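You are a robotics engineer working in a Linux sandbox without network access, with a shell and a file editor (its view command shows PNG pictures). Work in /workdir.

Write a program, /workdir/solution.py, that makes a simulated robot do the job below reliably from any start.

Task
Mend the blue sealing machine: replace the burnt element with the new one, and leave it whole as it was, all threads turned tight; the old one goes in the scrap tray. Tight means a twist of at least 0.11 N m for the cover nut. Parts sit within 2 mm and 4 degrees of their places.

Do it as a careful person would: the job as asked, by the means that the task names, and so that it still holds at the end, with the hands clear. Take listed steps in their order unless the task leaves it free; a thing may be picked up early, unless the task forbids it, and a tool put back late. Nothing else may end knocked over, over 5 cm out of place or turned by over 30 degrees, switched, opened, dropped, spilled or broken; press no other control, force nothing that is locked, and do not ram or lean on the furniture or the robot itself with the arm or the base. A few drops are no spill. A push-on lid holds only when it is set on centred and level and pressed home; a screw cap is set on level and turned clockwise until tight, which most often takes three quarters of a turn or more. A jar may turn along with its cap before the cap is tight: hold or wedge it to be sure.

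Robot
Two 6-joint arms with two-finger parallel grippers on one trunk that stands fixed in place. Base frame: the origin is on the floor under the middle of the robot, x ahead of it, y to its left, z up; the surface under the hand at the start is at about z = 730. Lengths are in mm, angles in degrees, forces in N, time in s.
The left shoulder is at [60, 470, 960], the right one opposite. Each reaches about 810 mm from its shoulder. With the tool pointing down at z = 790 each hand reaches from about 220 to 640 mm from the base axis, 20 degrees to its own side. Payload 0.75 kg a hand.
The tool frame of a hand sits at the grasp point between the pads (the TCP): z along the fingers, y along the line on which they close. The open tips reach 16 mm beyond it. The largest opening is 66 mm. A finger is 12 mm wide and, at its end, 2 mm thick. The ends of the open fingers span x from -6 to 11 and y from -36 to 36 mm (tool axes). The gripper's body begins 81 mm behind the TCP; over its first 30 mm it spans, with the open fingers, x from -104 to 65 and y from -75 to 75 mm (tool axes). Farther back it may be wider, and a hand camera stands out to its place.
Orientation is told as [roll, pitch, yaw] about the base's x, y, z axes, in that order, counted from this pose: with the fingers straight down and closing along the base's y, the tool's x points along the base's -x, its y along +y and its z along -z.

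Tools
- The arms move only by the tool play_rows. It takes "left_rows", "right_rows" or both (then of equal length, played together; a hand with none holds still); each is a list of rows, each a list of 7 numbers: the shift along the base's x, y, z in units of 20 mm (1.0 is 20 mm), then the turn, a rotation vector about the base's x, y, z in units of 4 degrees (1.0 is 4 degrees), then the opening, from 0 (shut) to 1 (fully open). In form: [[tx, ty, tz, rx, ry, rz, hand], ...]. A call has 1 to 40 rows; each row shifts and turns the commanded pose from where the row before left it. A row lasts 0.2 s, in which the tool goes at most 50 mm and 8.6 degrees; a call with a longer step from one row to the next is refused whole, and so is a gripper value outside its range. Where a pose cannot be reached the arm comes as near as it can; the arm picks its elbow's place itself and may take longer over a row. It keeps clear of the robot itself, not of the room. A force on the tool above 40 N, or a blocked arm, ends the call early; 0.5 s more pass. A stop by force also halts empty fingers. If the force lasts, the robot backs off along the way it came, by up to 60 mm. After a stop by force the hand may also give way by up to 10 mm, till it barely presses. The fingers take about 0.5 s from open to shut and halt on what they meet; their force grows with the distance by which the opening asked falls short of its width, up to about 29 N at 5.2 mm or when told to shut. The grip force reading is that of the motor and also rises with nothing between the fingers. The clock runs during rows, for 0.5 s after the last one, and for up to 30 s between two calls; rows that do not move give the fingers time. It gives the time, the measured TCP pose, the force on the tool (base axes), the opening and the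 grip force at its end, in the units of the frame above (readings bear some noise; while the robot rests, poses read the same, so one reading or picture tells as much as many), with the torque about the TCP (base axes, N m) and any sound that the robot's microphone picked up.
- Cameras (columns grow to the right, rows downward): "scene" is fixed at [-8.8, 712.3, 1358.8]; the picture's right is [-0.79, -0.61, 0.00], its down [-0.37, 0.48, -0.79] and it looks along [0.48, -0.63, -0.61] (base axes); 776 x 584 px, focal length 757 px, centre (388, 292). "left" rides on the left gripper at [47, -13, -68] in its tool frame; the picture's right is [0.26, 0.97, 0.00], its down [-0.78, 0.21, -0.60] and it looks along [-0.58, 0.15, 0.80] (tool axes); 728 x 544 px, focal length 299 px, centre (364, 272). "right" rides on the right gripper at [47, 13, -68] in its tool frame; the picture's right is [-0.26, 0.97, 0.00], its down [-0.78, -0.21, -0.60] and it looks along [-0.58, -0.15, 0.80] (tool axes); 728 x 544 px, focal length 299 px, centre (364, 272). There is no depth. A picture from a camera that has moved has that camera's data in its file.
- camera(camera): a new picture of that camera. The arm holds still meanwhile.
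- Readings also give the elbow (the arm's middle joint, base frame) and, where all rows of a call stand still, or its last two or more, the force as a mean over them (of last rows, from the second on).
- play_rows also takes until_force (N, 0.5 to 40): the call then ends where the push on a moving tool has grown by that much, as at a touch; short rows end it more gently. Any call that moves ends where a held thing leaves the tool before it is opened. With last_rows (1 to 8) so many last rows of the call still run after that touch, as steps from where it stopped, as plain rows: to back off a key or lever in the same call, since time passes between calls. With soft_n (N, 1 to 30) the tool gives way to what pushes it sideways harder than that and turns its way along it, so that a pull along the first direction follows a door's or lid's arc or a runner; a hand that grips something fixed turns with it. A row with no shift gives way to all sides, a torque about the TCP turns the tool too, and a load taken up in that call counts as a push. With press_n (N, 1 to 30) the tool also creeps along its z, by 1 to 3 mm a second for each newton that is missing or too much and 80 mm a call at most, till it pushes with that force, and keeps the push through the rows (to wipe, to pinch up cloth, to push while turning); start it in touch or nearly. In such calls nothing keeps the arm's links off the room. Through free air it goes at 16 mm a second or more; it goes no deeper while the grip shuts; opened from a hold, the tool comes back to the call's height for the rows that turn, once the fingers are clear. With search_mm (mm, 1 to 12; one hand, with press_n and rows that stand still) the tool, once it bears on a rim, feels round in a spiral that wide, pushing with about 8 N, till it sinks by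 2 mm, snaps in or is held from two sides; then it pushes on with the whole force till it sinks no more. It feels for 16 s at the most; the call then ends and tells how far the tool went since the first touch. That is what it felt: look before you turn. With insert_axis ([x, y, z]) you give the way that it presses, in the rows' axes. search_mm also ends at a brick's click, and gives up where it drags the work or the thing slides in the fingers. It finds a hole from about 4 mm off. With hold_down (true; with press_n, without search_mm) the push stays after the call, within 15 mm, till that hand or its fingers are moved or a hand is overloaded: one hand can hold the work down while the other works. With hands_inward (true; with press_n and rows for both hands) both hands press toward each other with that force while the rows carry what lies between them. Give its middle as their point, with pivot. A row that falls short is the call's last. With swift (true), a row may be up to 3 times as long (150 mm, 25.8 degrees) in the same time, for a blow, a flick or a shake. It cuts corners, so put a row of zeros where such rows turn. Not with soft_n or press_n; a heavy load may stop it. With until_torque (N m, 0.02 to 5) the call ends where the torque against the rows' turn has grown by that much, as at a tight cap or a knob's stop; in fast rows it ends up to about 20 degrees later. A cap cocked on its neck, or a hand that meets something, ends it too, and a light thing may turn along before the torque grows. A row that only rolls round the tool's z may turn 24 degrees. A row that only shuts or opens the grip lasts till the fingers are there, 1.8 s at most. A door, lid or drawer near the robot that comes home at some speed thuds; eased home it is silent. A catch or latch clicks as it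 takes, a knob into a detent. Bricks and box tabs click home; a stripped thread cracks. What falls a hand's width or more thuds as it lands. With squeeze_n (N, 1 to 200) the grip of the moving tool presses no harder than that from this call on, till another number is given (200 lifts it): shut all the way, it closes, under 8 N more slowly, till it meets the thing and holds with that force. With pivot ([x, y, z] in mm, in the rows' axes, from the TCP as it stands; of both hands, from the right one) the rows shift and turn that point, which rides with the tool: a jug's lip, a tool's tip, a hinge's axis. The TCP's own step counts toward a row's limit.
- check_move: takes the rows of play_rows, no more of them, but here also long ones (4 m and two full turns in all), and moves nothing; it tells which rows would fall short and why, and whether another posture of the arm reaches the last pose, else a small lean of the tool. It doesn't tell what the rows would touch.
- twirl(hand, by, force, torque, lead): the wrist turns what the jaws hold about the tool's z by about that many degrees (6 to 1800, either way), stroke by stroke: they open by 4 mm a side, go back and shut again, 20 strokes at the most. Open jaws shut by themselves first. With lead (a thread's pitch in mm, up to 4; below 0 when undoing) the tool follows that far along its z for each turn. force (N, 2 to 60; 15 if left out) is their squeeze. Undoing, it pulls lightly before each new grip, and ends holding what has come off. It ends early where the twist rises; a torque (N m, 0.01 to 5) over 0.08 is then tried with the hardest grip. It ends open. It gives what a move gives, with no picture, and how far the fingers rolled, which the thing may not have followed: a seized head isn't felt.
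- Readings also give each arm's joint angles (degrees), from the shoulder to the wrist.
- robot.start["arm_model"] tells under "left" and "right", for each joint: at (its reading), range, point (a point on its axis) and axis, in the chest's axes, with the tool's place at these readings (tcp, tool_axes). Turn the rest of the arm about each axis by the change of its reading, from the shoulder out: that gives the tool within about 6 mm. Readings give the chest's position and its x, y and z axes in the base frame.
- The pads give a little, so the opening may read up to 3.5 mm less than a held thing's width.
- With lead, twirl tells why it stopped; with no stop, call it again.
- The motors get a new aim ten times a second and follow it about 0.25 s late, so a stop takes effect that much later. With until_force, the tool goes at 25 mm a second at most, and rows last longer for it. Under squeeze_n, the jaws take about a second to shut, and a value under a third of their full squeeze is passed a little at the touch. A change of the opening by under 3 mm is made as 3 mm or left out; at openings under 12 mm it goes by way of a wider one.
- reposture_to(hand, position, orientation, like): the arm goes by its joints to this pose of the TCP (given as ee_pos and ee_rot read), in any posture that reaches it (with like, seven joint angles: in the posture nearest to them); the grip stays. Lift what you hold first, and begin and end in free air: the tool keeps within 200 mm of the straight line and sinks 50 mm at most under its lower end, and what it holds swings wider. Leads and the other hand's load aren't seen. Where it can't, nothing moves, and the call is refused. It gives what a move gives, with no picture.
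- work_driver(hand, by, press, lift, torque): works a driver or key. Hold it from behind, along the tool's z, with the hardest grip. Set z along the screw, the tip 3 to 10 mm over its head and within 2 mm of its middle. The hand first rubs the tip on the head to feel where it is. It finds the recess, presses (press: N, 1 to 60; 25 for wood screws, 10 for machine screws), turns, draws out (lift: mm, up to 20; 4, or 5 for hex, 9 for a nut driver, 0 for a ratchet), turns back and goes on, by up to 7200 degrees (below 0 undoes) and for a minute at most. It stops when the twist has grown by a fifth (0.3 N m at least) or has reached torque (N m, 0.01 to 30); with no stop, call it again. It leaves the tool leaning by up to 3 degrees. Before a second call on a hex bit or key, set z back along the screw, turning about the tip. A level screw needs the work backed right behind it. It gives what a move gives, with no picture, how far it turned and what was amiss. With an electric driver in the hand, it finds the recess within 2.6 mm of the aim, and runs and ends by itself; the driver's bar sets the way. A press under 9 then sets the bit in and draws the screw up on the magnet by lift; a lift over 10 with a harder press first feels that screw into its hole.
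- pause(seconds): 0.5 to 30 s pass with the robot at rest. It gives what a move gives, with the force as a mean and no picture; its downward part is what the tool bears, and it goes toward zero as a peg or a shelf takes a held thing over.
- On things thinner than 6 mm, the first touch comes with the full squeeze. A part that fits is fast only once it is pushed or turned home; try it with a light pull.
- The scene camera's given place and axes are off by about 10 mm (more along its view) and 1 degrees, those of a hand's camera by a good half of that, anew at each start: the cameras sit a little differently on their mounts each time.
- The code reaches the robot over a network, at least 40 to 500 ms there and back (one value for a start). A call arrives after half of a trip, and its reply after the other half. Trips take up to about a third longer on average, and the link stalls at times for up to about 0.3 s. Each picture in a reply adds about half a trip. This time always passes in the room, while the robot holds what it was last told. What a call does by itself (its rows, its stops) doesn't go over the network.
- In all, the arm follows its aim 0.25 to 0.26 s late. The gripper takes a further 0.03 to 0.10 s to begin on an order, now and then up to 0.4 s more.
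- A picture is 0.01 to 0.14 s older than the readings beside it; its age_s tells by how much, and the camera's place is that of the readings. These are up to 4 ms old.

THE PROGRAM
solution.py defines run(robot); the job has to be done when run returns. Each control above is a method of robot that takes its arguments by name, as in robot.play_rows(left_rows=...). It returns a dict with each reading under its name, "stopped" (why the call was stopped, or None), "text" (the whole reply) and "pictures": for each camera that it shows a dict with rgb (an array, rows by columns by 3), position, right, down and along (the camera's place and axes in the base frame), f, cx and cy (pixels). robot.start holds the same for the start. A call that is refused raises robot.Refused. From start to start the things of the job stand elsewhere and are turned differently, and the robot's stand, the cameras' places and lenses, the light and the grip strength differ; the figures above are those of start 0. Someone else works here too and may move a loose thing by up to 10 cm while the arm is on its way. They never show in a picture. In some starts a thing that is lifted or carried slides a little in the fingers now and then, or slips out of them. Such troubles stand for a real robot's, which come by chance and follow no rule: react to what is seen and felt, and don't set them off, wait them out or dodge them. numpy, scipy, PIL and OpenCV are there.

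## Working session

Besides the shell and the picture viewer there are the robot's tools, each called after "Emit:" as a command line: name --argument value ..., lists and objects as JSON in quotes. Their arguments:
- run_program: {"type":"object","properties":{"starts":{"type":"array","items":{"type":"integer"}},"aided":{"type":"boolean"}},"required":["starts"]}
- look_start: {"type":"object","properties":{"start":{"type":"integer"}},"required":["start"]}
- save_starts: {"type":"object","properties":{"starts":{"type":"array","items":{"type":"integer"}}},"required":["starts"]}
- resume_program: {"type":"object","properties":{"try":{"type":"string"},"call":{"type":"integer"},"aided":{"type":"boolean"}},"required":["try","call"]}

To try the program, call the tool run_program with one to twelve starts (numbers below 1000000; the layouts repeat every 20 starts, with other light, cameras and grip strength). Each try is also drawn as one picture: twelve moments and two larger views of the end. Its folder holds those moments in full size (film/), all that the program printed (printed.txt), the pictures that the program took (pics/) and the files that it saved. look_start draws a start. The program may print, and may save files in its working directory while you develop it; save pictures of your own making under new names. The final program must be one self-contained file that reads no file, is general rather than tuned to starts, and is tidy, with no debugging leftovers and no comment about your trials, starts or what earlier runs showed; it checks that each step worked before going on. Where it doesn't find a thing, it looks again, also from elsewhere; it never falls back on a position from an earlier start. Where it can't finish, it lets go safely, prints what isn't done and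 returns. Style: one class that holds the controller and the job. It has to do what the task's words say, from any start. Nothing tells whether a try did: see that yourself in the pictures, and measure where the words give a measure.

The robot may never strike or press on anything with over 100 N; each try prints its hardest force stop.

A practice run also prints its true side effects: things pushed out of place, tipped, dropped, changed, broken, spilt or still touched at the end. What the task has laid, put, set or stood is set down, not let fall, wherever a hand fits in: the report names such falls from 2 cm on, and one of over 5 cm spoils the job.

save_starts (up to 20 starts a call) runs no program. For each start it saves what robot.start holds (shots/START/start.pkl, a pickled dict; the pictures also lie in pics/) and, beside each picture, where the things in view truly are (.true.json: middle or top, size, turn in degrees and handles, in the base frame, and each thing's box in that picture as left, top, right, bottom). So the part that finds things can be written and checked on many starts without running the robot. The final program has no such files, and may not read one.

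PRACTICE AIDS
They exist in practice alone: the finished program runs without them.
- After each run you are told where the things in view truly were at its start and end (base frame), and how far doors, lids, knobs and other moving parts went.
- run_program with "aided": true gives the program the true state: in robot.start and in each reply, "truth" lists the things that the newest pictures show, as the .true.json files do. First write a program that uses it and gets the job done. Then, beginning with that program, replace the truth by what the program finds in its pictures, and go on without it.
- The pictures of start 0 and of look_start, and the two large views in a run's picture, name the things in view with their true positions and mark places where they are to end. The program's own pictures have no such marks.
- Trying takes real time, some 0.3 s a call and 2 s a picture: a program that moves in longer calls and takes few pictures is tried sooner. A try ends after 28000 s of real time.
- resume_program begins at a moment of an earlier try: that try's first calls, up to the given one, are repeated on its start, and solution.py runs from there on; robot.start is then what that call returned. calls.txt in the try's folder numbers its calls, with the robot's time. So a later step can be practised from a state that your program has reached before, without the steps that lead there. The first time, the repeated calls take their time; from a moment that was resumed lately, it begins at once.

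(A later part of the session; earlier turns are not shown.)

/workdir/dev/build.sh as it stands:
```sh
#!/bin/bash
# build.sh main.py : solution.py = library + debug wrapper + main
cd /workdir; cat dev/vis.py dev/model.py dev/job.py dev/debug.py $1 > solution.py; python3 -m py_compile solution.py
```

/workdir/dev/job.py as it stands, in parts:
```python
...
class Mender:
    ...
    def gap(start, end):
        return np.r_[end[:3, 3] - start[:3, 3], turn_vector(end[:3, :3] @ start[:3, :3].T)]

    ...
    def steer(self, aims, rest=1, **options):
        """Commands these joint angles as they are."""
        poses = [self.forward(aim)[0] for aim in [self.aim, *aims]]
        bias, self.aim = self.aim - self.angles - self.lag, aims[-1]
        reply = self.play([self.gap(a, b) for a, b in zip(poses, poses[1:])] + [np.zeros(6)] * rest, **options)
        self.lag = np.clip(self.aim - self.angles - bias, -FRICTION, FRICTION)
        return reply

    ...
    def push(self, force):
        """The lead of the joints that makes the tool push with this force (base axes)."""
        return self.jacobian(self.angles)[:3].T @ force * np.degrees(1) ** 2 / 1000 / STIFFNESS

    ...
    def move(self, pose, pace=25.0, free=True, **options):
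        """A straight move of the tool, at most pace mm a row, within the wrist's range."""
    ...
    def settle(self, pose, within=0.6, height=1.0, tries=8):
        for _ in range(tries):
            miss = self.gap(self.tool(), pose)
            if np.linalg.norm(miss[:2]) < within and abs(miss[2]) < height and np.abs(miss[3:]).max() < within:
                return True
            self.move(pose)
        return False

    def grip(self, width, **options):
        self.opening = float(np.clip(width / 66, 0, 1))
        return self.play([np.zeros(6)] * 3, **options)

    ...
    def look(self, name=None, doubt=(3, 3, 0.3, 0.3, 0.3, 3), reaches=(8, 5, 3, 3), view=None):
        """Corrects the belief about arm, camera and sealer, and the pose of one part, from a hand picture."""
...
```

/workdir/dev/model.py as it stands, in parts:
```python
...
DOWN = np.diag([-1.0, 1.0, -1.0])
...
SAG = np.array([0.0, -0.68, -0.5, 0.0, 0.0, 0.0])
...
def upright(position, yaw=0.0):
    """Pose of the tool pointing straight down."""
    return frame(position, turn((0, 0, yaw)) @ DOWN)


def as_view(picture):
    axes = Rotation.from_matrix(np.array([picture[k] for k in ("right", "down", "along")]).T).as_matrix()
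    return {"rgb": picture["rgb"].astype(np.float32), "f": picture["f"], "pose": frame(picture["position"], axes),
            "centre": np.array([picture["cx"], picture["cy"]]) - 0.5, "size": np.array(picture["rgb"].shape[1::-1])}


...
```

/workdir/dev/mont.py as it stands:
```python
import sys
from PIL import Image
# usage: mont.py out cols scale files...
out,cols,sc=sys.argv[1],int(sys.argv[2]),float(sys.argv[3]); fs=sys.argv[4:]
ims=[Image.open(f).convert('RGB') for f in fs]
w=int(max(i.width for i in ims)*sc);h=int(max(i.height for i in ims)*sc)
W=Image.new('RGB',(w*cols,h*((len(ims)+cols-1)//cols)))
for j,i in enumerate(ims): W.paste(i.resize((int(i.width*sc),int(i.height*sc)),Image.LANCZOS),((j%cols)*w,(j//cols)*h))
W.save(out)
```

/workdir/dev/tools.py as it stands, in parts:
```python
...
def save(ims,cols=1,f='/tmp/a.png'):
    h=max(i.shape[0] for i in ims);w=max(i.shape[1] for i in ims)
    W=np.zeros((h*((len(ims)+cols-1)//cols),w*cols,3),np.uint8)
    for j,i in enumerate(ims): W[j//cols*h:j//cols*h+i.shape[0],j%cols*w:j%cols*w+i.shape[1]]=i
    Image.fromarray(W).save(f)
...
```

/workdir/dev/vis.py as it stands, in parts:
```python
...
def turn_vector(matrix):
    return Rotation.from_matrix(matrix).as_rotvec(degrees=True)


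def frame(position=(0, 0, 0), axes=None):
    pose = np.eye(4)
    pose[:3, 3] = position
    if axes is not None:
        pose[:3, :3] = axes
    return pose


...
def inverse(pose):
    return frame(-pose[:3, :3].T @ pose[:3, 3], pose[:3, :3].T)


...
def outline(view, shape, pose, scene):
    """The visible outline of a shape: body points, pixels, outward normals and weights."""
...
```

```bash
cd /workdir
cat > dev/debug.py <<'E'


import os as _os
import pickle as _pickle
from PIL import Image as _Image
np.set_printoptions(precision=2, suppress=True, linewidth=200)
_log = None


def log(*a):
    global _log
    _log = _log or open("log.txt", "w", buffering=1)
    print(*a, file=_log)


class Counted:
    def __init__(self, robot, calls=0):
        self._robot, self.calls, self.start, self.Refused = robot, calls, robot.start, robot.Refused

    def __getattr__(self, name):
        def call(**k):
            self.calls += 1
            reply = getattr(self._robot, name)(**k)
            skip = ("t:", "left_", "right_", "chest", "left joints", "right joints")
            text = " | ".join(l for l in reply["text"].split("\n") if l.strip() and not l.startswith(skip))
            if text and name != "camera":
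                log(f"   [{self.calls}] {text[:300]}")
            return reply
        return call


class Dev(Mender):
    shots = 0
    verbose = True

    def __init__(self, robot, state=None):
        if state is None:
            super().__init__(Counted(robot))
        else:
            d = _pickle.load(open("/workdir/runs/" + state, "rb"))
            self.__dict__.update(d["state"])
            self.robot = Counted(robot, d.get("calls", 0))
            Dev.shots = d.get("shots", 0)

    def truth(self, name):
        return [t["centre"] + [t["yaw"], t["tilt"]] for t in self.now.get("truth", []) if name in t["name"] and "yaw" in t and "centre" in t]

    def say(self, tag=""):
        h, n = self.hand, self.now
        tool = self.tool()
        log(f"{tag} [{self.robot.calls}] t={n['t']} p={tool[:3, 3]} r={turn_vector(tool[:3, :3] @ DOWN.T)} F={n[h + '_contact_force']} M={n[h + '_moment']} w={self.width} g={n[h + '_gripper_force']}")

    def picture(self, camera):
        reply = self.robot.camera(camera=camera)
        if "truth" in reply:
            self.now["truth"] = reply["truth"]
        return as_view(reply["pictures"][camera])

    def state(self):
        state = {k: v for k, v in self.__dict__.items() if k not in ("robot", "now")}
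        state["now"] = {k: v for k, v in self.now.items() if k != "pictures"}
        return state

    def checkpoint(self, name):
        _pickle.dump({"state": self.state(), "calls": self.robot.calls, "shots": Dev.shots}, open(name + ".pkl", "wb"))
        log("== checkpoint", name, self.robot.calls, self.now["t"])

    def debug(self, view, bodies, placed, found, x, covariance, name):
        Dev.shots += 1
        before = self.tool()
        change = self.gap(before, self.tool(x))
        if self.verbose:
            log(f"look {Dev.shots} [{self.robot.calls}] {name} found={' '.join('%d:%.2f' % tuple(f) for f in found)} dtool={change} part={x[18:]}")
        image = cv2.resize(view["rgb"], None, fx=2, fy=2, interpolation=cv2.INTER_CUBIC).clip(0, 255).astype(np.uint8)
        scene = [(s, p) for b, p in zip(bodies, placed) for s in b]
        for shape, pose in scene:
            if shape["colour"]:
                for p in outline(view, shape, pose, scene)[1]:
                    cv2.circle(image, tuple(np.rint((p * 2 + .5) * 16).astype(int)), 10, (0, 255, 0), -1, cv2.LINE_AA, 4)
        _Image.fromarray(image).save(f"look{Dev.shots:03d}.jpg", quality=88)
        _pickle.dump({"view": {**view, "rgb": view["rgb"].astype(np.uint8)}, "state": self.state(), "x": x, "name": name,
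                      "placed": placed, "calls": self.robot.calls, "shots": Dev.shots}, open(f"look{Dev.shots:03d}.pkl", "wb"))
E
python3 - <<'E'
import pickle,numpy as np
d=pickle.load(open('/workdir/shots/0/start.pkl','rb'))
for h in ('left','right'):
    m=d['arm_model'][h]; print(h,np.round(m['axis'],2).tolist(),m['range'])
E
ls runs/009_start0/look*.pkl | tail -1; tail -1 runs/009_start0/calls.txt; grep -v truth runs/009_start0/printed.txt | sed -n 3,9p | cut -c1-150;  python3 dev/mont.py /tmp/a.png 2 0.55 runs/009_start0/look02{6,7,8}.jpg runs/009_start12/look001.jpg
```

```text
left [[0.0, 0.0, -1.0], [0.23, 0.97, 0.0], [0.0, 0.0, 0.0], [0.23, 0.97, 0.0], [-0.97, 0.23, -0.09], [0.23, 0.97, 0.0], [0.02, -0.0, 1.0]] [[-175.0, 175.0], [-104.0, 70.0], [0.0, 0.0], [2.0, 178.0], [-175.0, 175.0], [-105.0, 126.0], [-175.0, 175.0]]
right [[0.0, 0.0, 1.0], [-0.0, 1.0, 0.0], [0.0, 0.0, 0.0], [-0.0, 1.0, 0.0], [1.0, 0.0, -0.1], [-0.0, 1.0, -0.0], [-0.02, -0.0, -1.0]] [[-175.0, 175.0], [-104.0, 70.0], [0.0, 0.0], [2.0, 178.0], [-175.0, 175.0], [-105.0, 126.0], [-175.0, 175.0]]
runs/009_start0/look030.pkl
287 440.2 s camera
0 w 20.4 21.6 at [-27.97  41.73  85.82] grip [-0.09 -0.2   0.1 ] [-0.  -0.1 -0.1] [-0.7  2.2 -0.1] [-1.8  0.7 -0.7] [-1.7  0.3 -0.6] [-1.4  0.3 -0.7]
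1 w 21.3 21.3 at [-28.35  41.86  86.52] grip [-0.06  0.12 -0.53] [-0.1 -0.1  0.1] [-0.3  0.9 -0.4] [-1.1  0.6 -0.1] [-1.2 -0.3 -0.1] [-0.5 -0.5  0.1]
2 w 21.4 21.4 at [-27.61  41.49  88.79] grip [-0.56  0.1  -0.17] [ 0.1 -0.1 -0.2] [-0.5  2.5 -0.5] [-2.7  1.4 -0.6] [-2.7 -0.3 -0.7] [-1.1 -0.7 -0.4]
3 w 21.1 21.3 at [-28.02  41.96  89.47] grip [ 0.51 -0.85  0.08] [ 0.  -0.  -0.1] [-0.7  2.4 -0. ] [-2.7  1.5 -0.2] [-2.7  0.1 -0.2] [-1.4 -0.4  0.1]
4 w 21.1 21.3 at [-28.06  41.94  90.55] grip [-0.19 -0.06 -0.56] [-0.1 -0.1  0.1] [-0.4  0.9  0.2] [-1.4  0.5  0. ] [-1.4 -0.3  0.4] [-0.4 -0.4  0.4]
5 w 21.1 21.3 at [-28.28  41.92  91.23] grip [-0.66  0.16  0.06] [ 0.  -0.  -0.1] [-0.3  0.3  0.1] [-0.7  0.2  0.2] [-0.5 -0.2  0.2] [-0.1 -0.5 -0.1]
6 w 21.4 21.4 at [-29.04  42.17  91.73] grip [-0.41 -0.28 -0.5 ] [ 0.1 -0.1 -0.4] [-0.1 -0.5 -0.2] [ 0.6 -0.4  0.1] [0.7 0.1 0.2] [ 0.5 -0.1  0. ]
```

View /tmp/a.png

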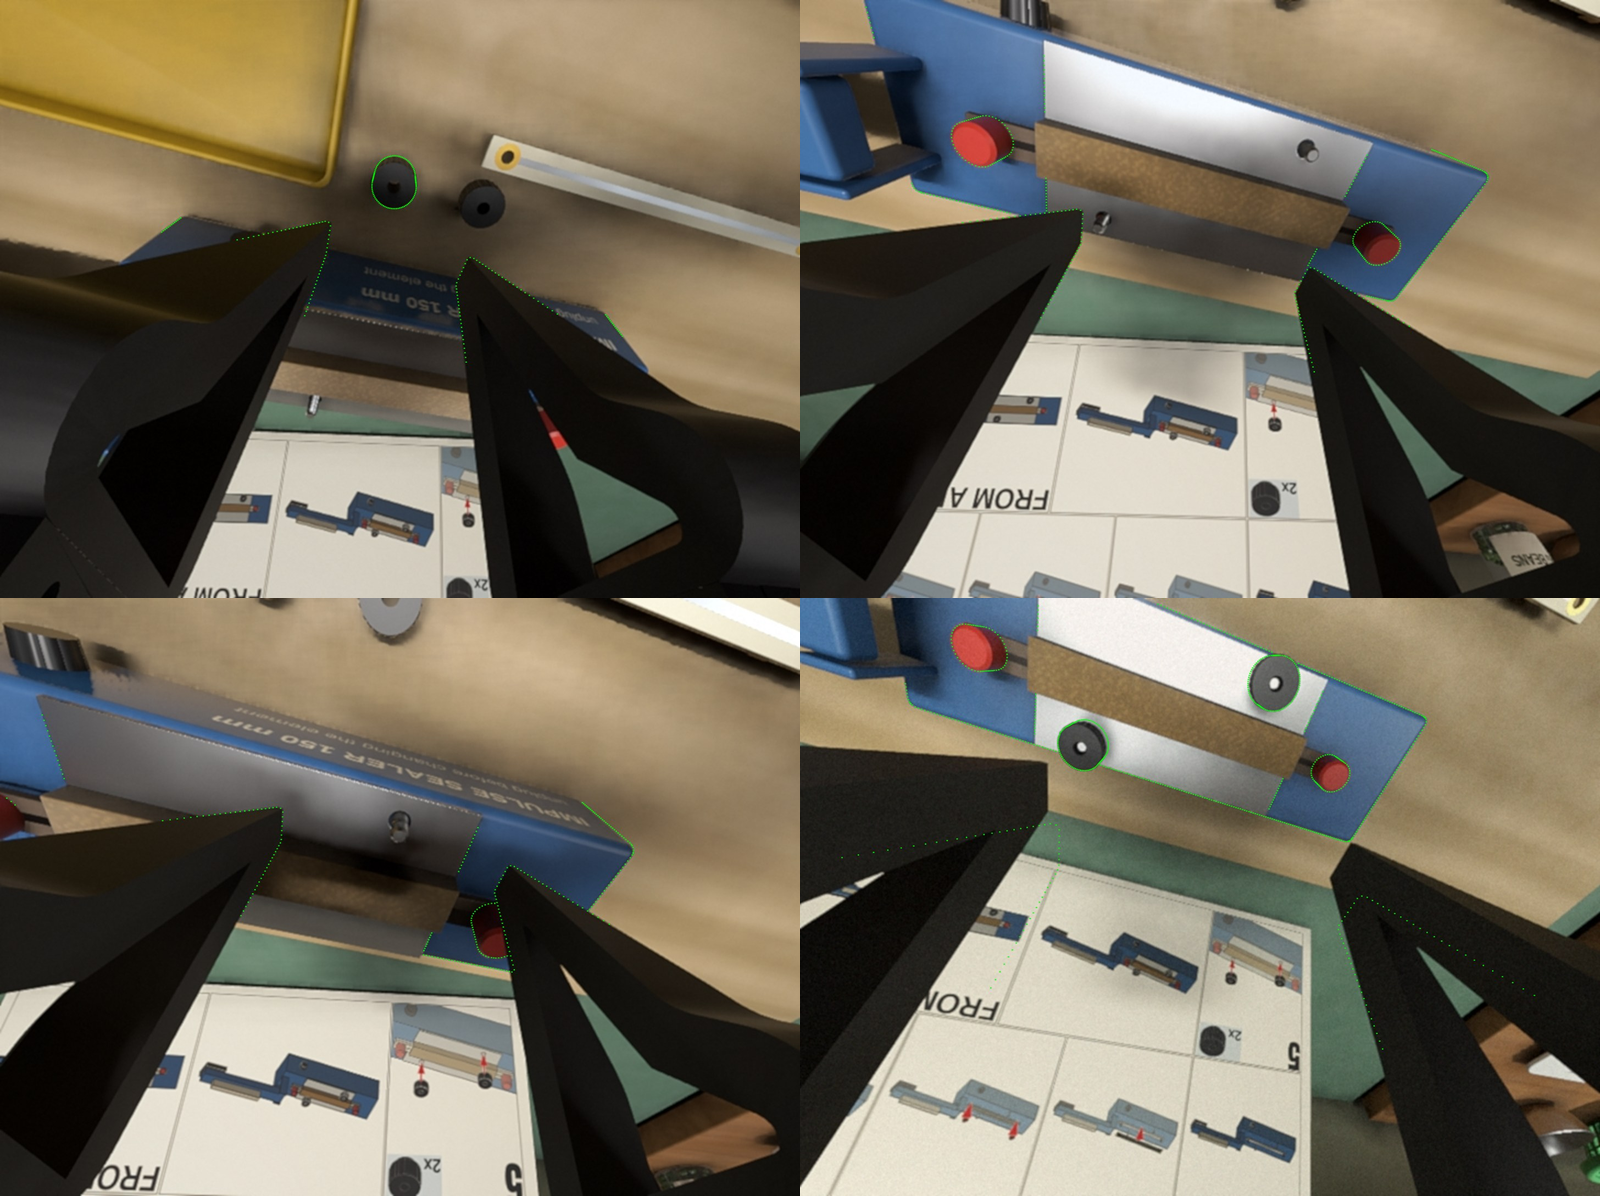

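```bash
cd /workdir; cat > dev/m1.py <<'E'
def run(robot):
    m=Dev(robot,'009_start0/look030.pkl'); m.robot.calls=287
    m.move(upright((0,0,110),90)); m.look()
    m.opening=34/66
    m.settle(upright((0,0,90),90)); m.look(); m.settle(upright((0,0,78),90)); m.say('down')
    m.grip(0,squeeze_n=200); m.say('grip')
    m.held='cover'; m.parts['cover']=inverse(m.tool())@m.parts['cover']
    for z in (81,85,90,100,120): m.move(upright((0,0,z),90)); m.say('lift')
    m.look(); log(m.truth('cover'))
    m.move(upright((0,240,120),90)); m.move(upright((0,240,35),90)); 
    for z in (28,24,22,20,18,16): m.move(upright((0,240,z),90)); m.say('set')
    m.parts['cover']=m.tool()@m.parts['cover']; m.held=None
    m.grip(40); m.move(upright((0,240,80),90)); m.look(); log(m.truth('cover'))
    m.opening=1
    m.move(upright((0,240,90),0)); m.look()
    m.move(upright((0,150,140),0)); m.move(upright((0,0,140),0)); m.look()
    m.move(upright((0,88,110),0)); m.look()
    m.opening=30/66
    m.settle(upright((0,88,100),90)); m.look(); m.settle(upright((0,88,86),90)); m.say('down')
    m.grip(0,squeeze_n=200); m.say('grip')
    m.checkpoint('capgrip')
    q=m.angles+SAG
    for f in range(0,26,2):
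        m.steer([q+m.push(np.array([0,0,f]))],rest=3); m.say(f'pull {f}')
        if f%6==0: m.picture('left'); log(m.truth('blue seal'),m.truth('terminal'))
        if m.tool()[2,3]>96: break
    m.picture('left'); m.picture('scene');log(m.truth('blue seal'),m.truth('terminal'))
E
dev/build.sh dev/m1.py
```

```text
(no output)
```

Emit:
resume_program --try "009_start0" --call 287 --aided true

```text
start 0: the program ran to its end; ended at 525 s after 65 calls; force stops 0; side effects: seal cap a is still touched; picture: runs/010_start0/film.png
truly, at the start (base frame, mm): new element middle [265.0, 300.0, 756.0], turned -90.0 degrees; non-stick cover middle [380.0, 190.0, 803.0], turned -90.0 degrees; terminal cap middle [380.0, 278.0, 815.0], turned -90.0 degrees; terminal cap middle [380.0, 102.0, 815.0], turned -90.0 degrees; cover nut middle [352.0, 232.0, 807.0], turned -90.0 degrees; cover nut middle [408.0, 148.0, 807.0], turned -90.0 degrees; burnt element middle [380.0, 190.0, 805.0], turned -90.0 degrees; scrap tray top [260.0, 20.0, 744.0], turned -90.0 degrees; blue sealing machine middle [376.0, 190.0, 794.0], turned -90.0 degrees; sealer repair work board middle [305.0, 170.0, 742.0], turned -90.0 degrees; sealing machine arm middle [380.0, -62.0, 843.0], turned to 178.0 degrees (shut 0.0, open 178.0)
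truly, at the end (base frame, mm): new element middle [265.0, 300.0, 756.0], turned -90.0 degrees; non-stick cover middle [377.0, 428.0, 746.0], turned -90.0 degrees; terminal cap middle [390.0, 270.0, 827.0], turned -88.0 degrees; terminal cap middle [380.0, 102.0, 815.0], turned -90.0 degrees; cover nut middle [291.0, 212.0, 748.0], turned -52.0 degrees; cover nut middle [292.0, 165.0, 748.0], turned -53.0 degrees; burnt element middle [381.0, 190.0, 805.0], turned -90.0 degrees; blue sealing machine middle [376.0, 190.0, 794.0], turned -90.0 degrees; sealer repair work board middle [305.0, 170.0, 742.0], turned -90.0 degrees; sealer repair leaflet middle [647.0, 193.0, 863.0], turned -79.0 degrees; scrap tray middle [259.0, 11.0, 751.0], turned -90.0 degrees; sealing machine arm middle [379.0, -63.0, 843.0], turned to 178.0 degrees (shut 0.0, open 178.0)
truly, parts that move: sealing machine arm turns from 0 (shut) to 178 (open) degrees: 178 at the start, 178 to 178 on the way, 178 at the end; kitchen scale tare button slides from 0 (shut) to 2 (open) mm: -0 at the start, -0 to -0 on the way, -0 at the end
```

```bash
cd /workdir; cut -c1-200 runs/010_start0/log.txt; head -3 runs/010_start0/calls.txt; tail -1 runs/010_start0/calls.txt; ls runs/010_start0/pics | grep png; python3 dev/mont.py /tmp/a.png 2 0.55 runs/010_start0/look03{3,5,6,7}.jpg
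```

```text
down [295] t=449.0 p=[ 0.21 -0.46 77.48] r=[-0.07 -0.03 89.95] F=[-4.8, 3.7, 1.7] M=[0.09, 0.08, 0.07] w=33.0 g=0.0
grip [296] t=450.4 p=[ 0.38 -1.12 77.35] r=[ 0.09  0.12 89.95] F=[-6.8, 4.3, 2.7] M=[-0.12, -0.16, 0.06] w=21.4 g=29.2
lift [297] t=451.7 p=[-0.41  0.2  80.31] r=[ 0.01  0.03 89.97] F=[6.3, -7.3, -5.2] M=[-0.06, -0.09, -0.1] w=21.4 g=29.2
lift [298] t=452.9 p=[-0.61  0.15 84.88] r=[ 0.   -0.18 90.02] F=[2.0, -3.0, -7.6] M=[-0.2, -0.1, -0.07] w=21.4 g=29.2
lift [299] t=454.2 p=[-0.16  0.2  90.21] r=[-0.15 -0.23 90.07] F=[-0.3, -1.7, -6.3] M=[-0.04, -0.13, -0.06] w=21.4 g=28.9
lift [300] t=455.4 p=[  0.97   2.12 101.29] r=[ 0.59  0.07 90.2 ] F=[0.6, -1.1, -5.7] M=[-0.03, -0.12, 0.06] w=21.4 g=28.9
lift [301] t=456.9 p=[  1.81   1.25 121.81] r=[-0.34  0.07 90.2 ] F=[0.8, -0.2, -5.9] M=[-0.08, -0.13, -0.03] w=21.4 g=28.3
[[382.0, 192.0, 847.0, -90.0, 0], [291.0, 212.0, 748.0, -52.0, 0], [292.0, 165.0, 748.0, -53.0, 0]]
set [305] t=464.5 p=[  0.58 240.42  27.98] r=[ 0.06  0.16 89.73] F=[-3.9, 1.1, 3.0] M=[0.01, 0.11, -0.11] w=21.4 g=29.1
set [306] t=465.7 p=[  0.41 240.32  24.1 ] r=[-0.23 -0.06 90.39] F=[0.9, 1.2, 1.8] M=[-0.01, 0.09, -0.17] w=21.4 g=28.9
set [307] t=467.0 p=[  0.46 240.72  21.52] r=[ 0.08 -0.19 89.97] F=[-4.7, 0.4, 2.7] M=[-0.07, 0.15, 0.12] w=21.4 g=29.2
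set [308] t=468.2 p=[  0.64 240.45  20.7 ] r=[-0.01 -0.26 89.97] F=[-1.6, 1.2, 5.6] M=[0.01, 0.33, 0.04] w=21.4 g=29.3
set [309] t=469.5 p=[  0.85 240.47  20.36] r=[-0.17 -0.07 89.86] F=[-4.7, 1.0, 12.6] M=[0.15, 0.05, -0.05] w=21.4 g=29.2
set [310] t=470.7 p=[  0.96 240.45  19.39] r=[-0.59 -0.11 89.95] F=[-4.6, 2.1, 26.4] M=[-0.02, 0.5, -0.05] w=21.4 g=29.4
[[377.0, 428.0, 746.0, -90.0, 0], [291.0, 212.0, 748.0, -52.0, 0], [292.0, 165.0, 748.0, -53.0, 0]]
down [331] t=503.5 p=[-0.55 87.84 86.36] r=[ 0.14  0.05 89.92] F=[-2.8, 1.0, -1.8] M=[0.02, -0.13, 0.05] w=30.0 g=0.0
grip [332] t=505.0 p=[-0.34 87.83 86.4 ] r=[ 0.06  0.28 90.21] F=[2.6, -2.6, -0.6] M=[0.16, 0.15, 0.01] w=15.1 g=29.3
== checkpoint capgrip 332 505.0
pull 0 [333] t=506.4 p=[-0.44 87.73 86.3 ] r=[ 0.06  0.28 90.21] F=[-0.3, 1.2, 0.1] M=[-0.06, -0.09, -0.05] w=15.1 g=28.6
[[376.0, 190.0, 794.0, -90.0, 0]] [[380.0, 278.0, 815.0, -90.0, 0], [380.0, 102.0, 815.0, -90.0, 0]]
pull 2 [335] t=508.0 p=[-0.44 87.73 86.4 ] r=[ 0.06  0.28 90.21] F=[1.7, -0.3, 1.2] M=[0.16, 0.11, -0.08] w=15.1 g=29.4
pull 4 [336] t=509.5 p=[-0.44 87.73 86.4 ] r=[ 0.06  0.28 90.21] F=[-2.4, 1.4, -0.1] M=[0.04, -0.11, -0.02] w=15.1 g=28.5
pull 6 [337] t=510.9 p=[-0.44 87.73 86.4 ] r=[ 0.05  0.28 90.31] F=[1.5, -0.4, 0.6] M=[0.23, 0.15, -0.12] w=15.1 g=29.1
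[[376.0, 190.0, 794.0, -90.0, 0]] [[380.0, 278.0, 815.0, -90.0, 0], [380.0, 102.0, 815.0, -90.0, 0]]
   [339] heard: pop
pull 8 [339] t=512.6 p=[ 0.04 87.47 87.37] r=[ 0.05  0.42 90.42] F=[-2.6, 2.8, -1.1] M=[-0.01, -0.11, -0.14] w=15.1 g=29.4
pull 10 [340] t=514.0 p=[ 0.24 87.47 87.57] r=[ 0.04  0.41 90.62] F=[2.3, 0.7, -1.5] M=[0.11, 0.25, -0.08] w=15.0 g=29.0
pull 12 [341] t=515.4 p=[ 0.21 87.35 87.64] r=[-0.04  0.48 90.72] F=[-0.1, -0.2, 0.3] M=[0.21, 0.2, 0.01] w=15.0 g=29.3
[[376.0, 190.0, 794.0, -90.0, 0]] [[381.0, 278.0, 816.0, -89.0, 0], [380.0, 102.0, 815.0, -90.0, 0]]
pull 14 [343] t=517.1 p=[ 0.23 87.37 88.25] r=[-0.05  0.47 90.83] F=[-2.3, 2.6, -2.1] M=[0.07, -0.1, 0.01] w=15.0 g=29.0
pull 16 [344] t=518.5 p=[ 0.34 87.37 88.49] r=[-0.12  0.71 90.92] F=[-0.7, -0.1, -2.6] M=[0.14, 0.13, 0.05] w=15.0 g=28.7
pull 18 [345] t=520.0 p=[ 0.2  87.29 88.77] r=[-0.13  0.86 91.12] F=[-4.4, 3.8, -5.7] M=[0.05, -0.09, 0.09] w=15.0 g=29.4
[[376.0, 190.0, 794.0, -90.0, 0]] [[381.0, 278.0, 817.0, -89.0, 1], [380.0, 102.0, 815.0, -90.0, 0]]
pull 20 [347] t=521.6 p=[ 1.31 87.22 89.75] r=[-0.45  0.7  91.13] F=[0.8, 3.1, -4.3] M=[0.11, 0.3, -0.02] w=15.0 g=29.1
pull 22 [348] t=523.0 p=[ 1.48 87.22 90.22] r=[-0.52  0.78 91.13] F=[-2.8, 4.0, -7.1] M=[-0.05, -0.06, 0.01] w=15.0 g=29.1
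pull 24 [349] t=524.5 p=[ 1.76 87.14 90.99] r=[-0.53  0.91 91.44] F=[-3.2, 4.4, -8.0] M=[0.1, -0.1, -0.11] w=15.0 g=28.8
[[376.0, 190.0, 794.0, -90.0, 0]] [[388.0, 272.0, 825.0, -88.0, 2], [380.0, 102.0, 815.0, -90.0, 0]]
[[376.0, 190.0, 794.0, -90.0, 0]] [[390.0, 270.0, 827.0, -88.0, 3], [380.0, 102.0, 815.0, -90.0, 0]]
1 0.1 s camera
2 2.1 s play_rows
3 5.7 s play_rows
352 525.2 s camera
329_left.png
331_left.png
334_left.png
345_left.png
356_left.png
358_left.png
362_left.png
364_left.png
373_left.png
378_left.png
383_left.png
387_left.png
391_left.png
395_left.png
396_left.png
397_scene.pngTraceback (most recent call last):
  File "/workdir/dev/mont.py", line 5, in <module>
    ims=[Image.open(f).convert('RGB') for f in fs]
         ~~~~~~~~~~^^^
    fp = builtins.open(filename, "rb")
FileNotFoundError: [Errno 2] No such file or directory: 'runs/010_start0/look033.jpg'
```

View /tmp/a.png

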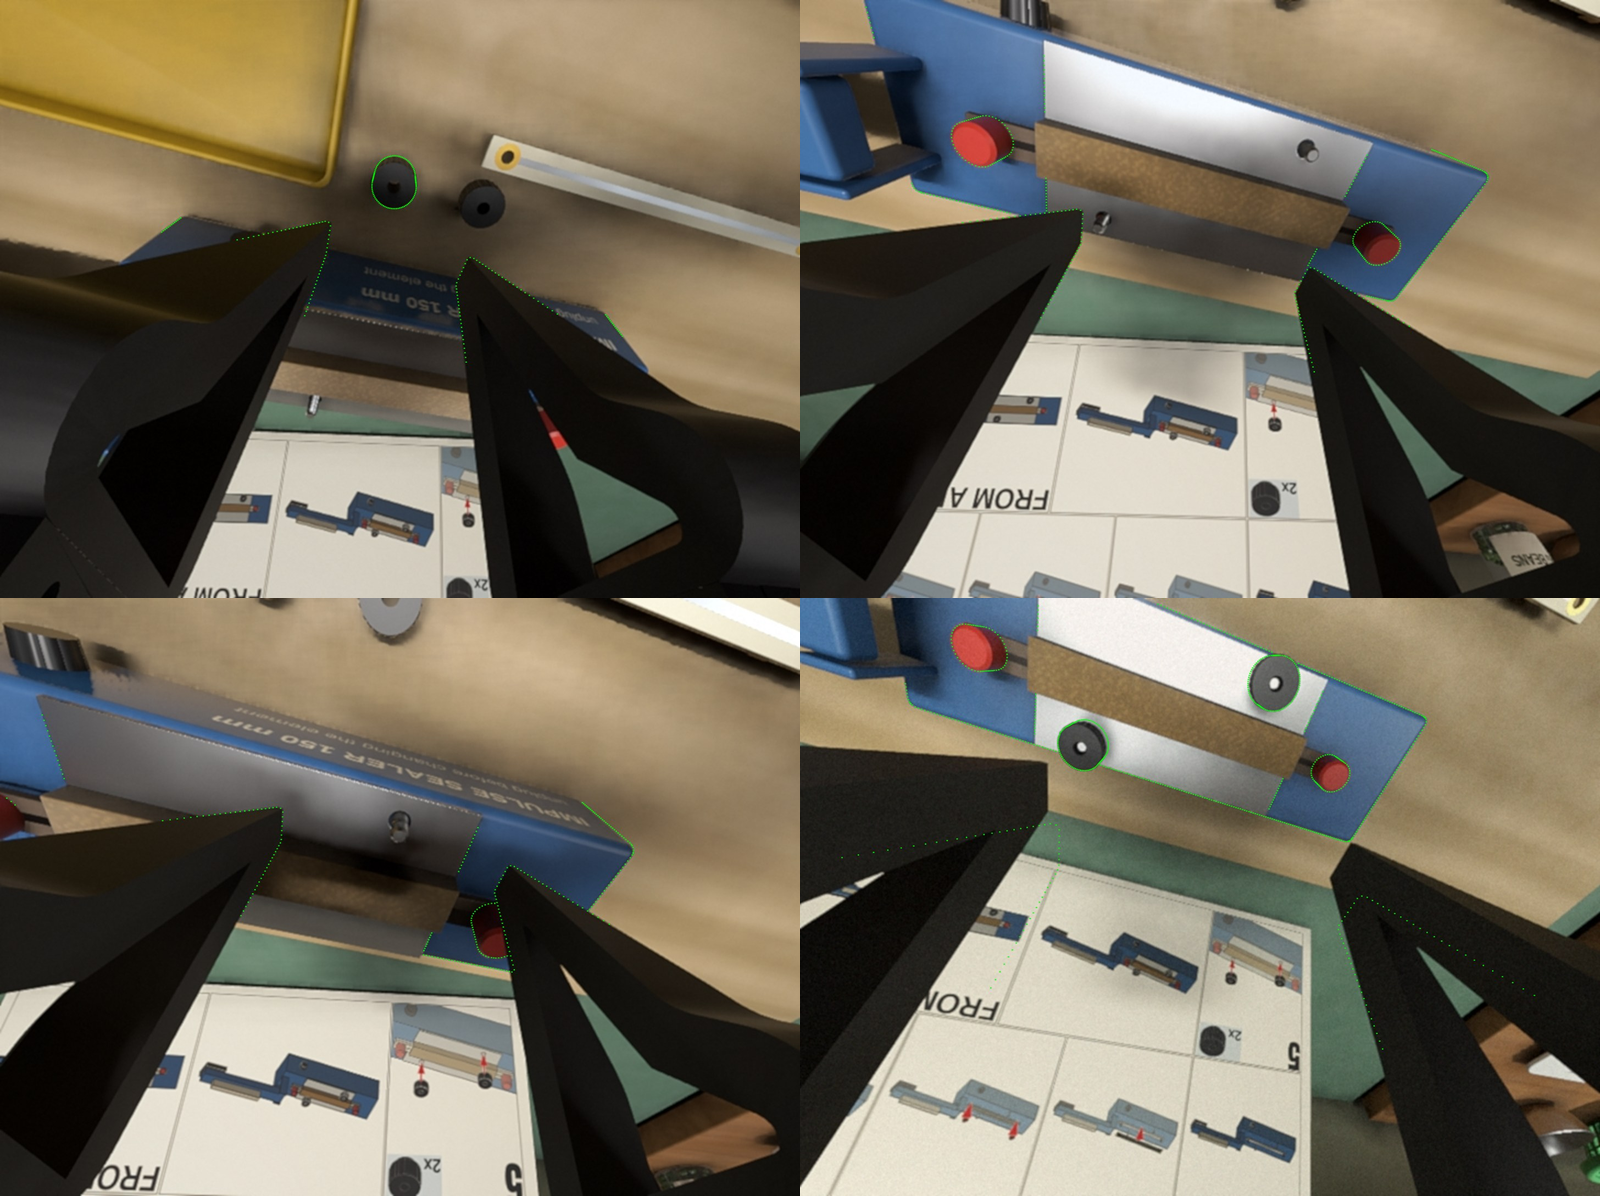

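```bash
cd /workdir/runs/010_start0/pics; python3 /workdir/dev/mont.py /tmp/a.png 2 1.1 334_left.png 358_left.png 362_left.png 364_left.png  373_left.png 396_left.png
```

```text
(no output)
```

View /tmp/a.png

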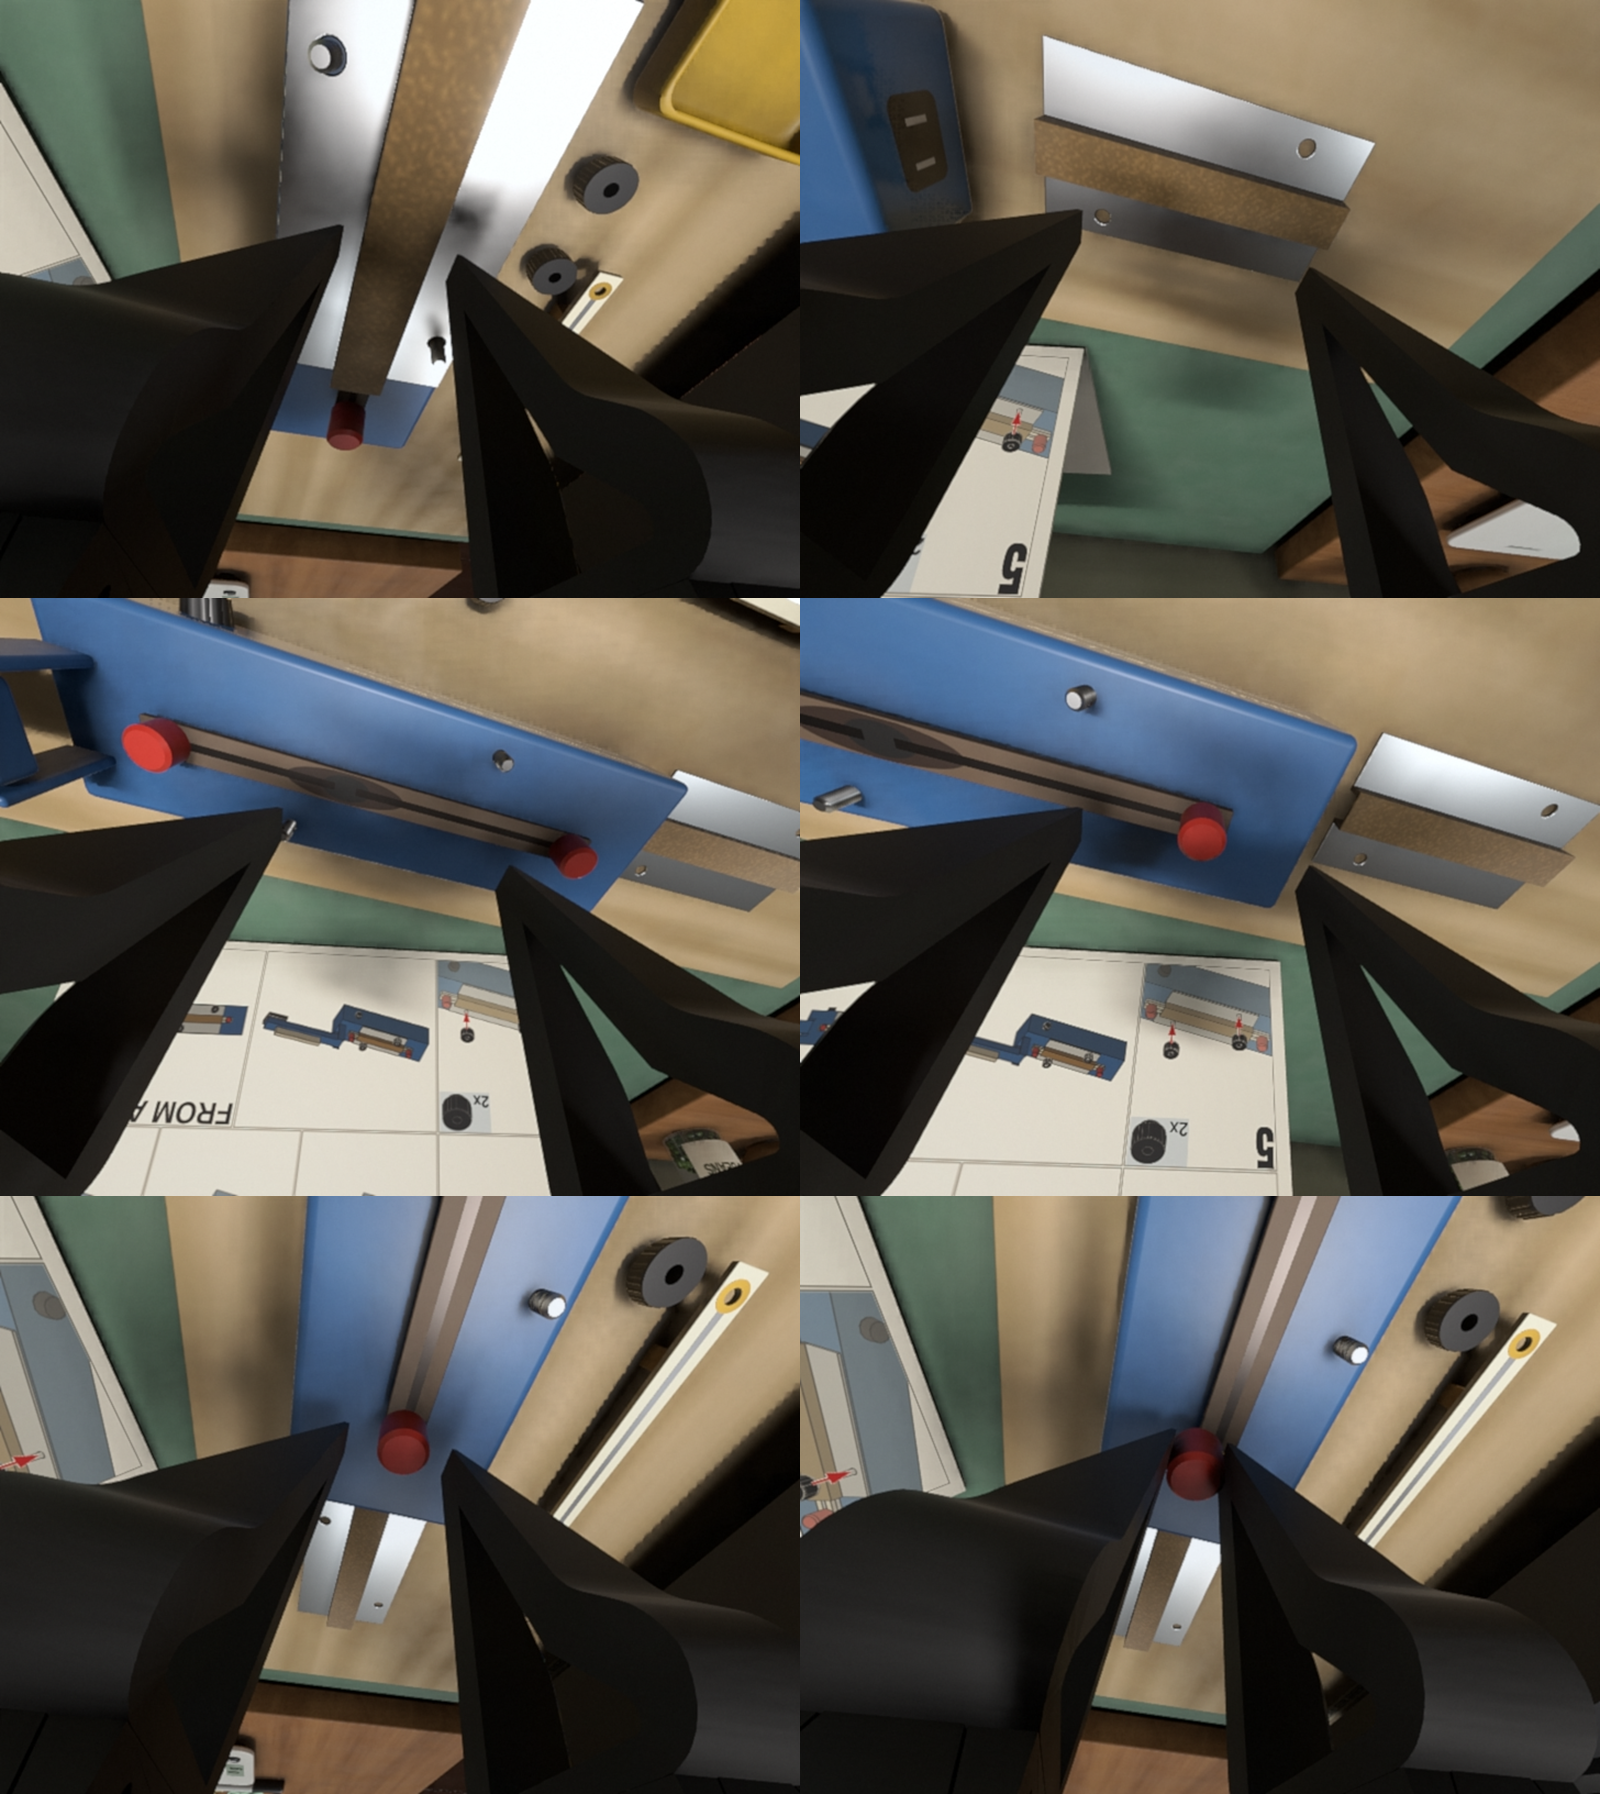

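```bash
cd /workdir; cat > dev/m1.py <<'E'
def run(robot):
    m=Dev(robot,'010_start0/capgrip.pkl'); m.verbose=True
    for n,y in ((0,88),(1,-88)):
        name=f'cap {n}'
        if n:
            m.opening=30/66; m.move(upright((0,y,110),-90)); m.look()
            m.settle(upright((0,y,100),-90)); m.look(); m.settle(upright((0,y,86),-90)); m.say('down')
            m.grip(0,squeeze_n=200); m.say('grip')
        m.held=name; m.parts[name]=inverse(m.tool())@m.parts[name]
        t=m.tool()
        for z in (3,6,10,20): m.move(frame((0,0,z))@t); m.say('lift')
        m.look(); log(m.truth('blue seal'),m.truth('terminal'))
        m.move(upright((0,y,120),0)); m.look()
        p=(-75,70+45*n)
        m.move(upright((*p,120),0)); m.move(upright((*p,30),0)); m.move(upright((*p,22),0)); m.move(upright((*p,19),0)); m.say('set')
        m.parts[name]=m.tool()@m.parts[name]; m.held=None
        m.grip(30); m.move(upright((*p,120),0)); m.look(name)
    m.opening=1
    for p,yaw in (((0,0,140),0),((0,88,100),0),((0,88,100),90),((0,-88,110),-90),((0,-88,110),0)):
        m.move(upright(p,yaw)); m.look()
    m.opening=28/66
    m.settle(upright((0,0,100),90)); m.look(); m.settle(upright((0,0,77),90)); m.say('down'); m.look()
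    m.grip(0,squeeze_n=200); m.say('grip')
    name='old'; m.held=name; m.parts[name]=inverse(m.tool())@m.parts[name]
    t=m.tool()
    for z in (3,6,10,20,40): m.move(frame((0,0,z))@t); m.say('lift')
    m.look(); log(m.truth('blue seal'),m.truth('burnt'))
    m.move(upright((-120,-179,117),90)); m.look(); m.move(upright((-120,-179,30),90)); m.move(upright((-120,-179,21),90)); m.say('set')
    m.parts[name]=m.tool()@m.parts[name]; m.held=None
    m.grip(24); m.move(upright((-120,-179,120),90)); m.look(); log(m.truth('burnt'))
    m.opening=1
    for p,yaw in (((0,0,140),0),((0,88,95),0),((0,88,95),90),((0,88,95),-90),((0,88,95),-170),((0,0,100),-90),((0,-88,110),-90),((0,-80,110),0),((0,0,100),90),((-115,110,110),90),((-115,110,70),90),((-115,110,80),0),((-115,60,70),-90)):
        m.move(upright(p,yaw)); m.look()
    m.move(upright((-115,110,120),0)); m.checkpoint('bare')
E
dev/build.sh dev/m1.py
```

```text
(no output)
```

Emit:
resume_program --try "010_start0" --call 332 --aided true

```text
start 0: the program ran to its end; ended at 703 s after 114 calls; force stops 1, the hardest at 40 N; side effects: none; picture: runs/011_start0/film.png
truly, at the start (base frame, mm): new element middle [265.0, 300.0, 756.0], turned -90.0 degrees; non-stick cover middle [380.0, 190.0, 803.0], turned -90.0 degrees; terminal cap middle [380.0, 278.0, 815.0], turned -90.0 degrees; terminal cap middle [380.0, 102.0, 815.0], turned -90.0 degrees; cover nut middle [352.0, 232.0, 807.0], turned -90.0 degrees; cover nut middle [408.0, 148.0, 807.0], turned -90.0 degrees; burnt element middle [380.0, 190.0, 805.0], turned -90.0 degrees; scrap tray top [260.0, 20.0, 744.0], turned -90.0 degrees; blue sealing machine middle [376.0, 190.0, 794.0], turned -90.0 degrees; sealer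 repair work board middle [305.0, 170.0, 742.0], turned -90.0 degrees; sealing machine arm middle [380.0, -62.0, 843.0], turned to 178.0 degrees (shut 0.0, open 178.0)
truly, at the end (base frame, mm): new element middle [265.0, 300.0, 756.0], turned -90.0 degrees; non-stick cover middle [377.0, 428.0, 746.0], turned -90.0 degrees; terminal cap middle [306.0, 261.0, 748.0], turned -180.0 degrees; terminal cap middle [305.0, 304.0, 748.0], turned 1.0 degrees; cover nut middle [291.0, 212.0, 748.0], turned -52.0 degrees; cover nut middle [292.0, 165.0, 748.0], turned -53.0 degrees; burnt element middle [370.0, 184.0, 805.0], turned -84.0 degrees; scrap tray top [260.0, 11.0, 744.0], turned -90.0 degrees; blue sealing machine middle [366.0, 185.0, 794.0], turned -84.0 degrees; sealer repair work board middle [305.0, 170.0, 742.0], turned -90.0 degrees; scrap tray middle [260.0, 11.0, 751.0], turned -90.0 degrees; sealing machine arm middle [396.0, -66.0, 843.0], turned to 178.0 degrees (shut 0.0, open 178.0); sealer repair leaflet middle [647.0, 193.0, 863.0], turned -79.0 degrees
truly, parts that move: sealing machine arm turns from 0 (shut) to 178 (open) degrees: 178 at the start, 178 to 178 on the way, 178 at the end; kitchen scale tare button slides from 0 (shut) to 2 (open) mm: -0 at the start, -0 to -0 on the way, -0 at the end
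```

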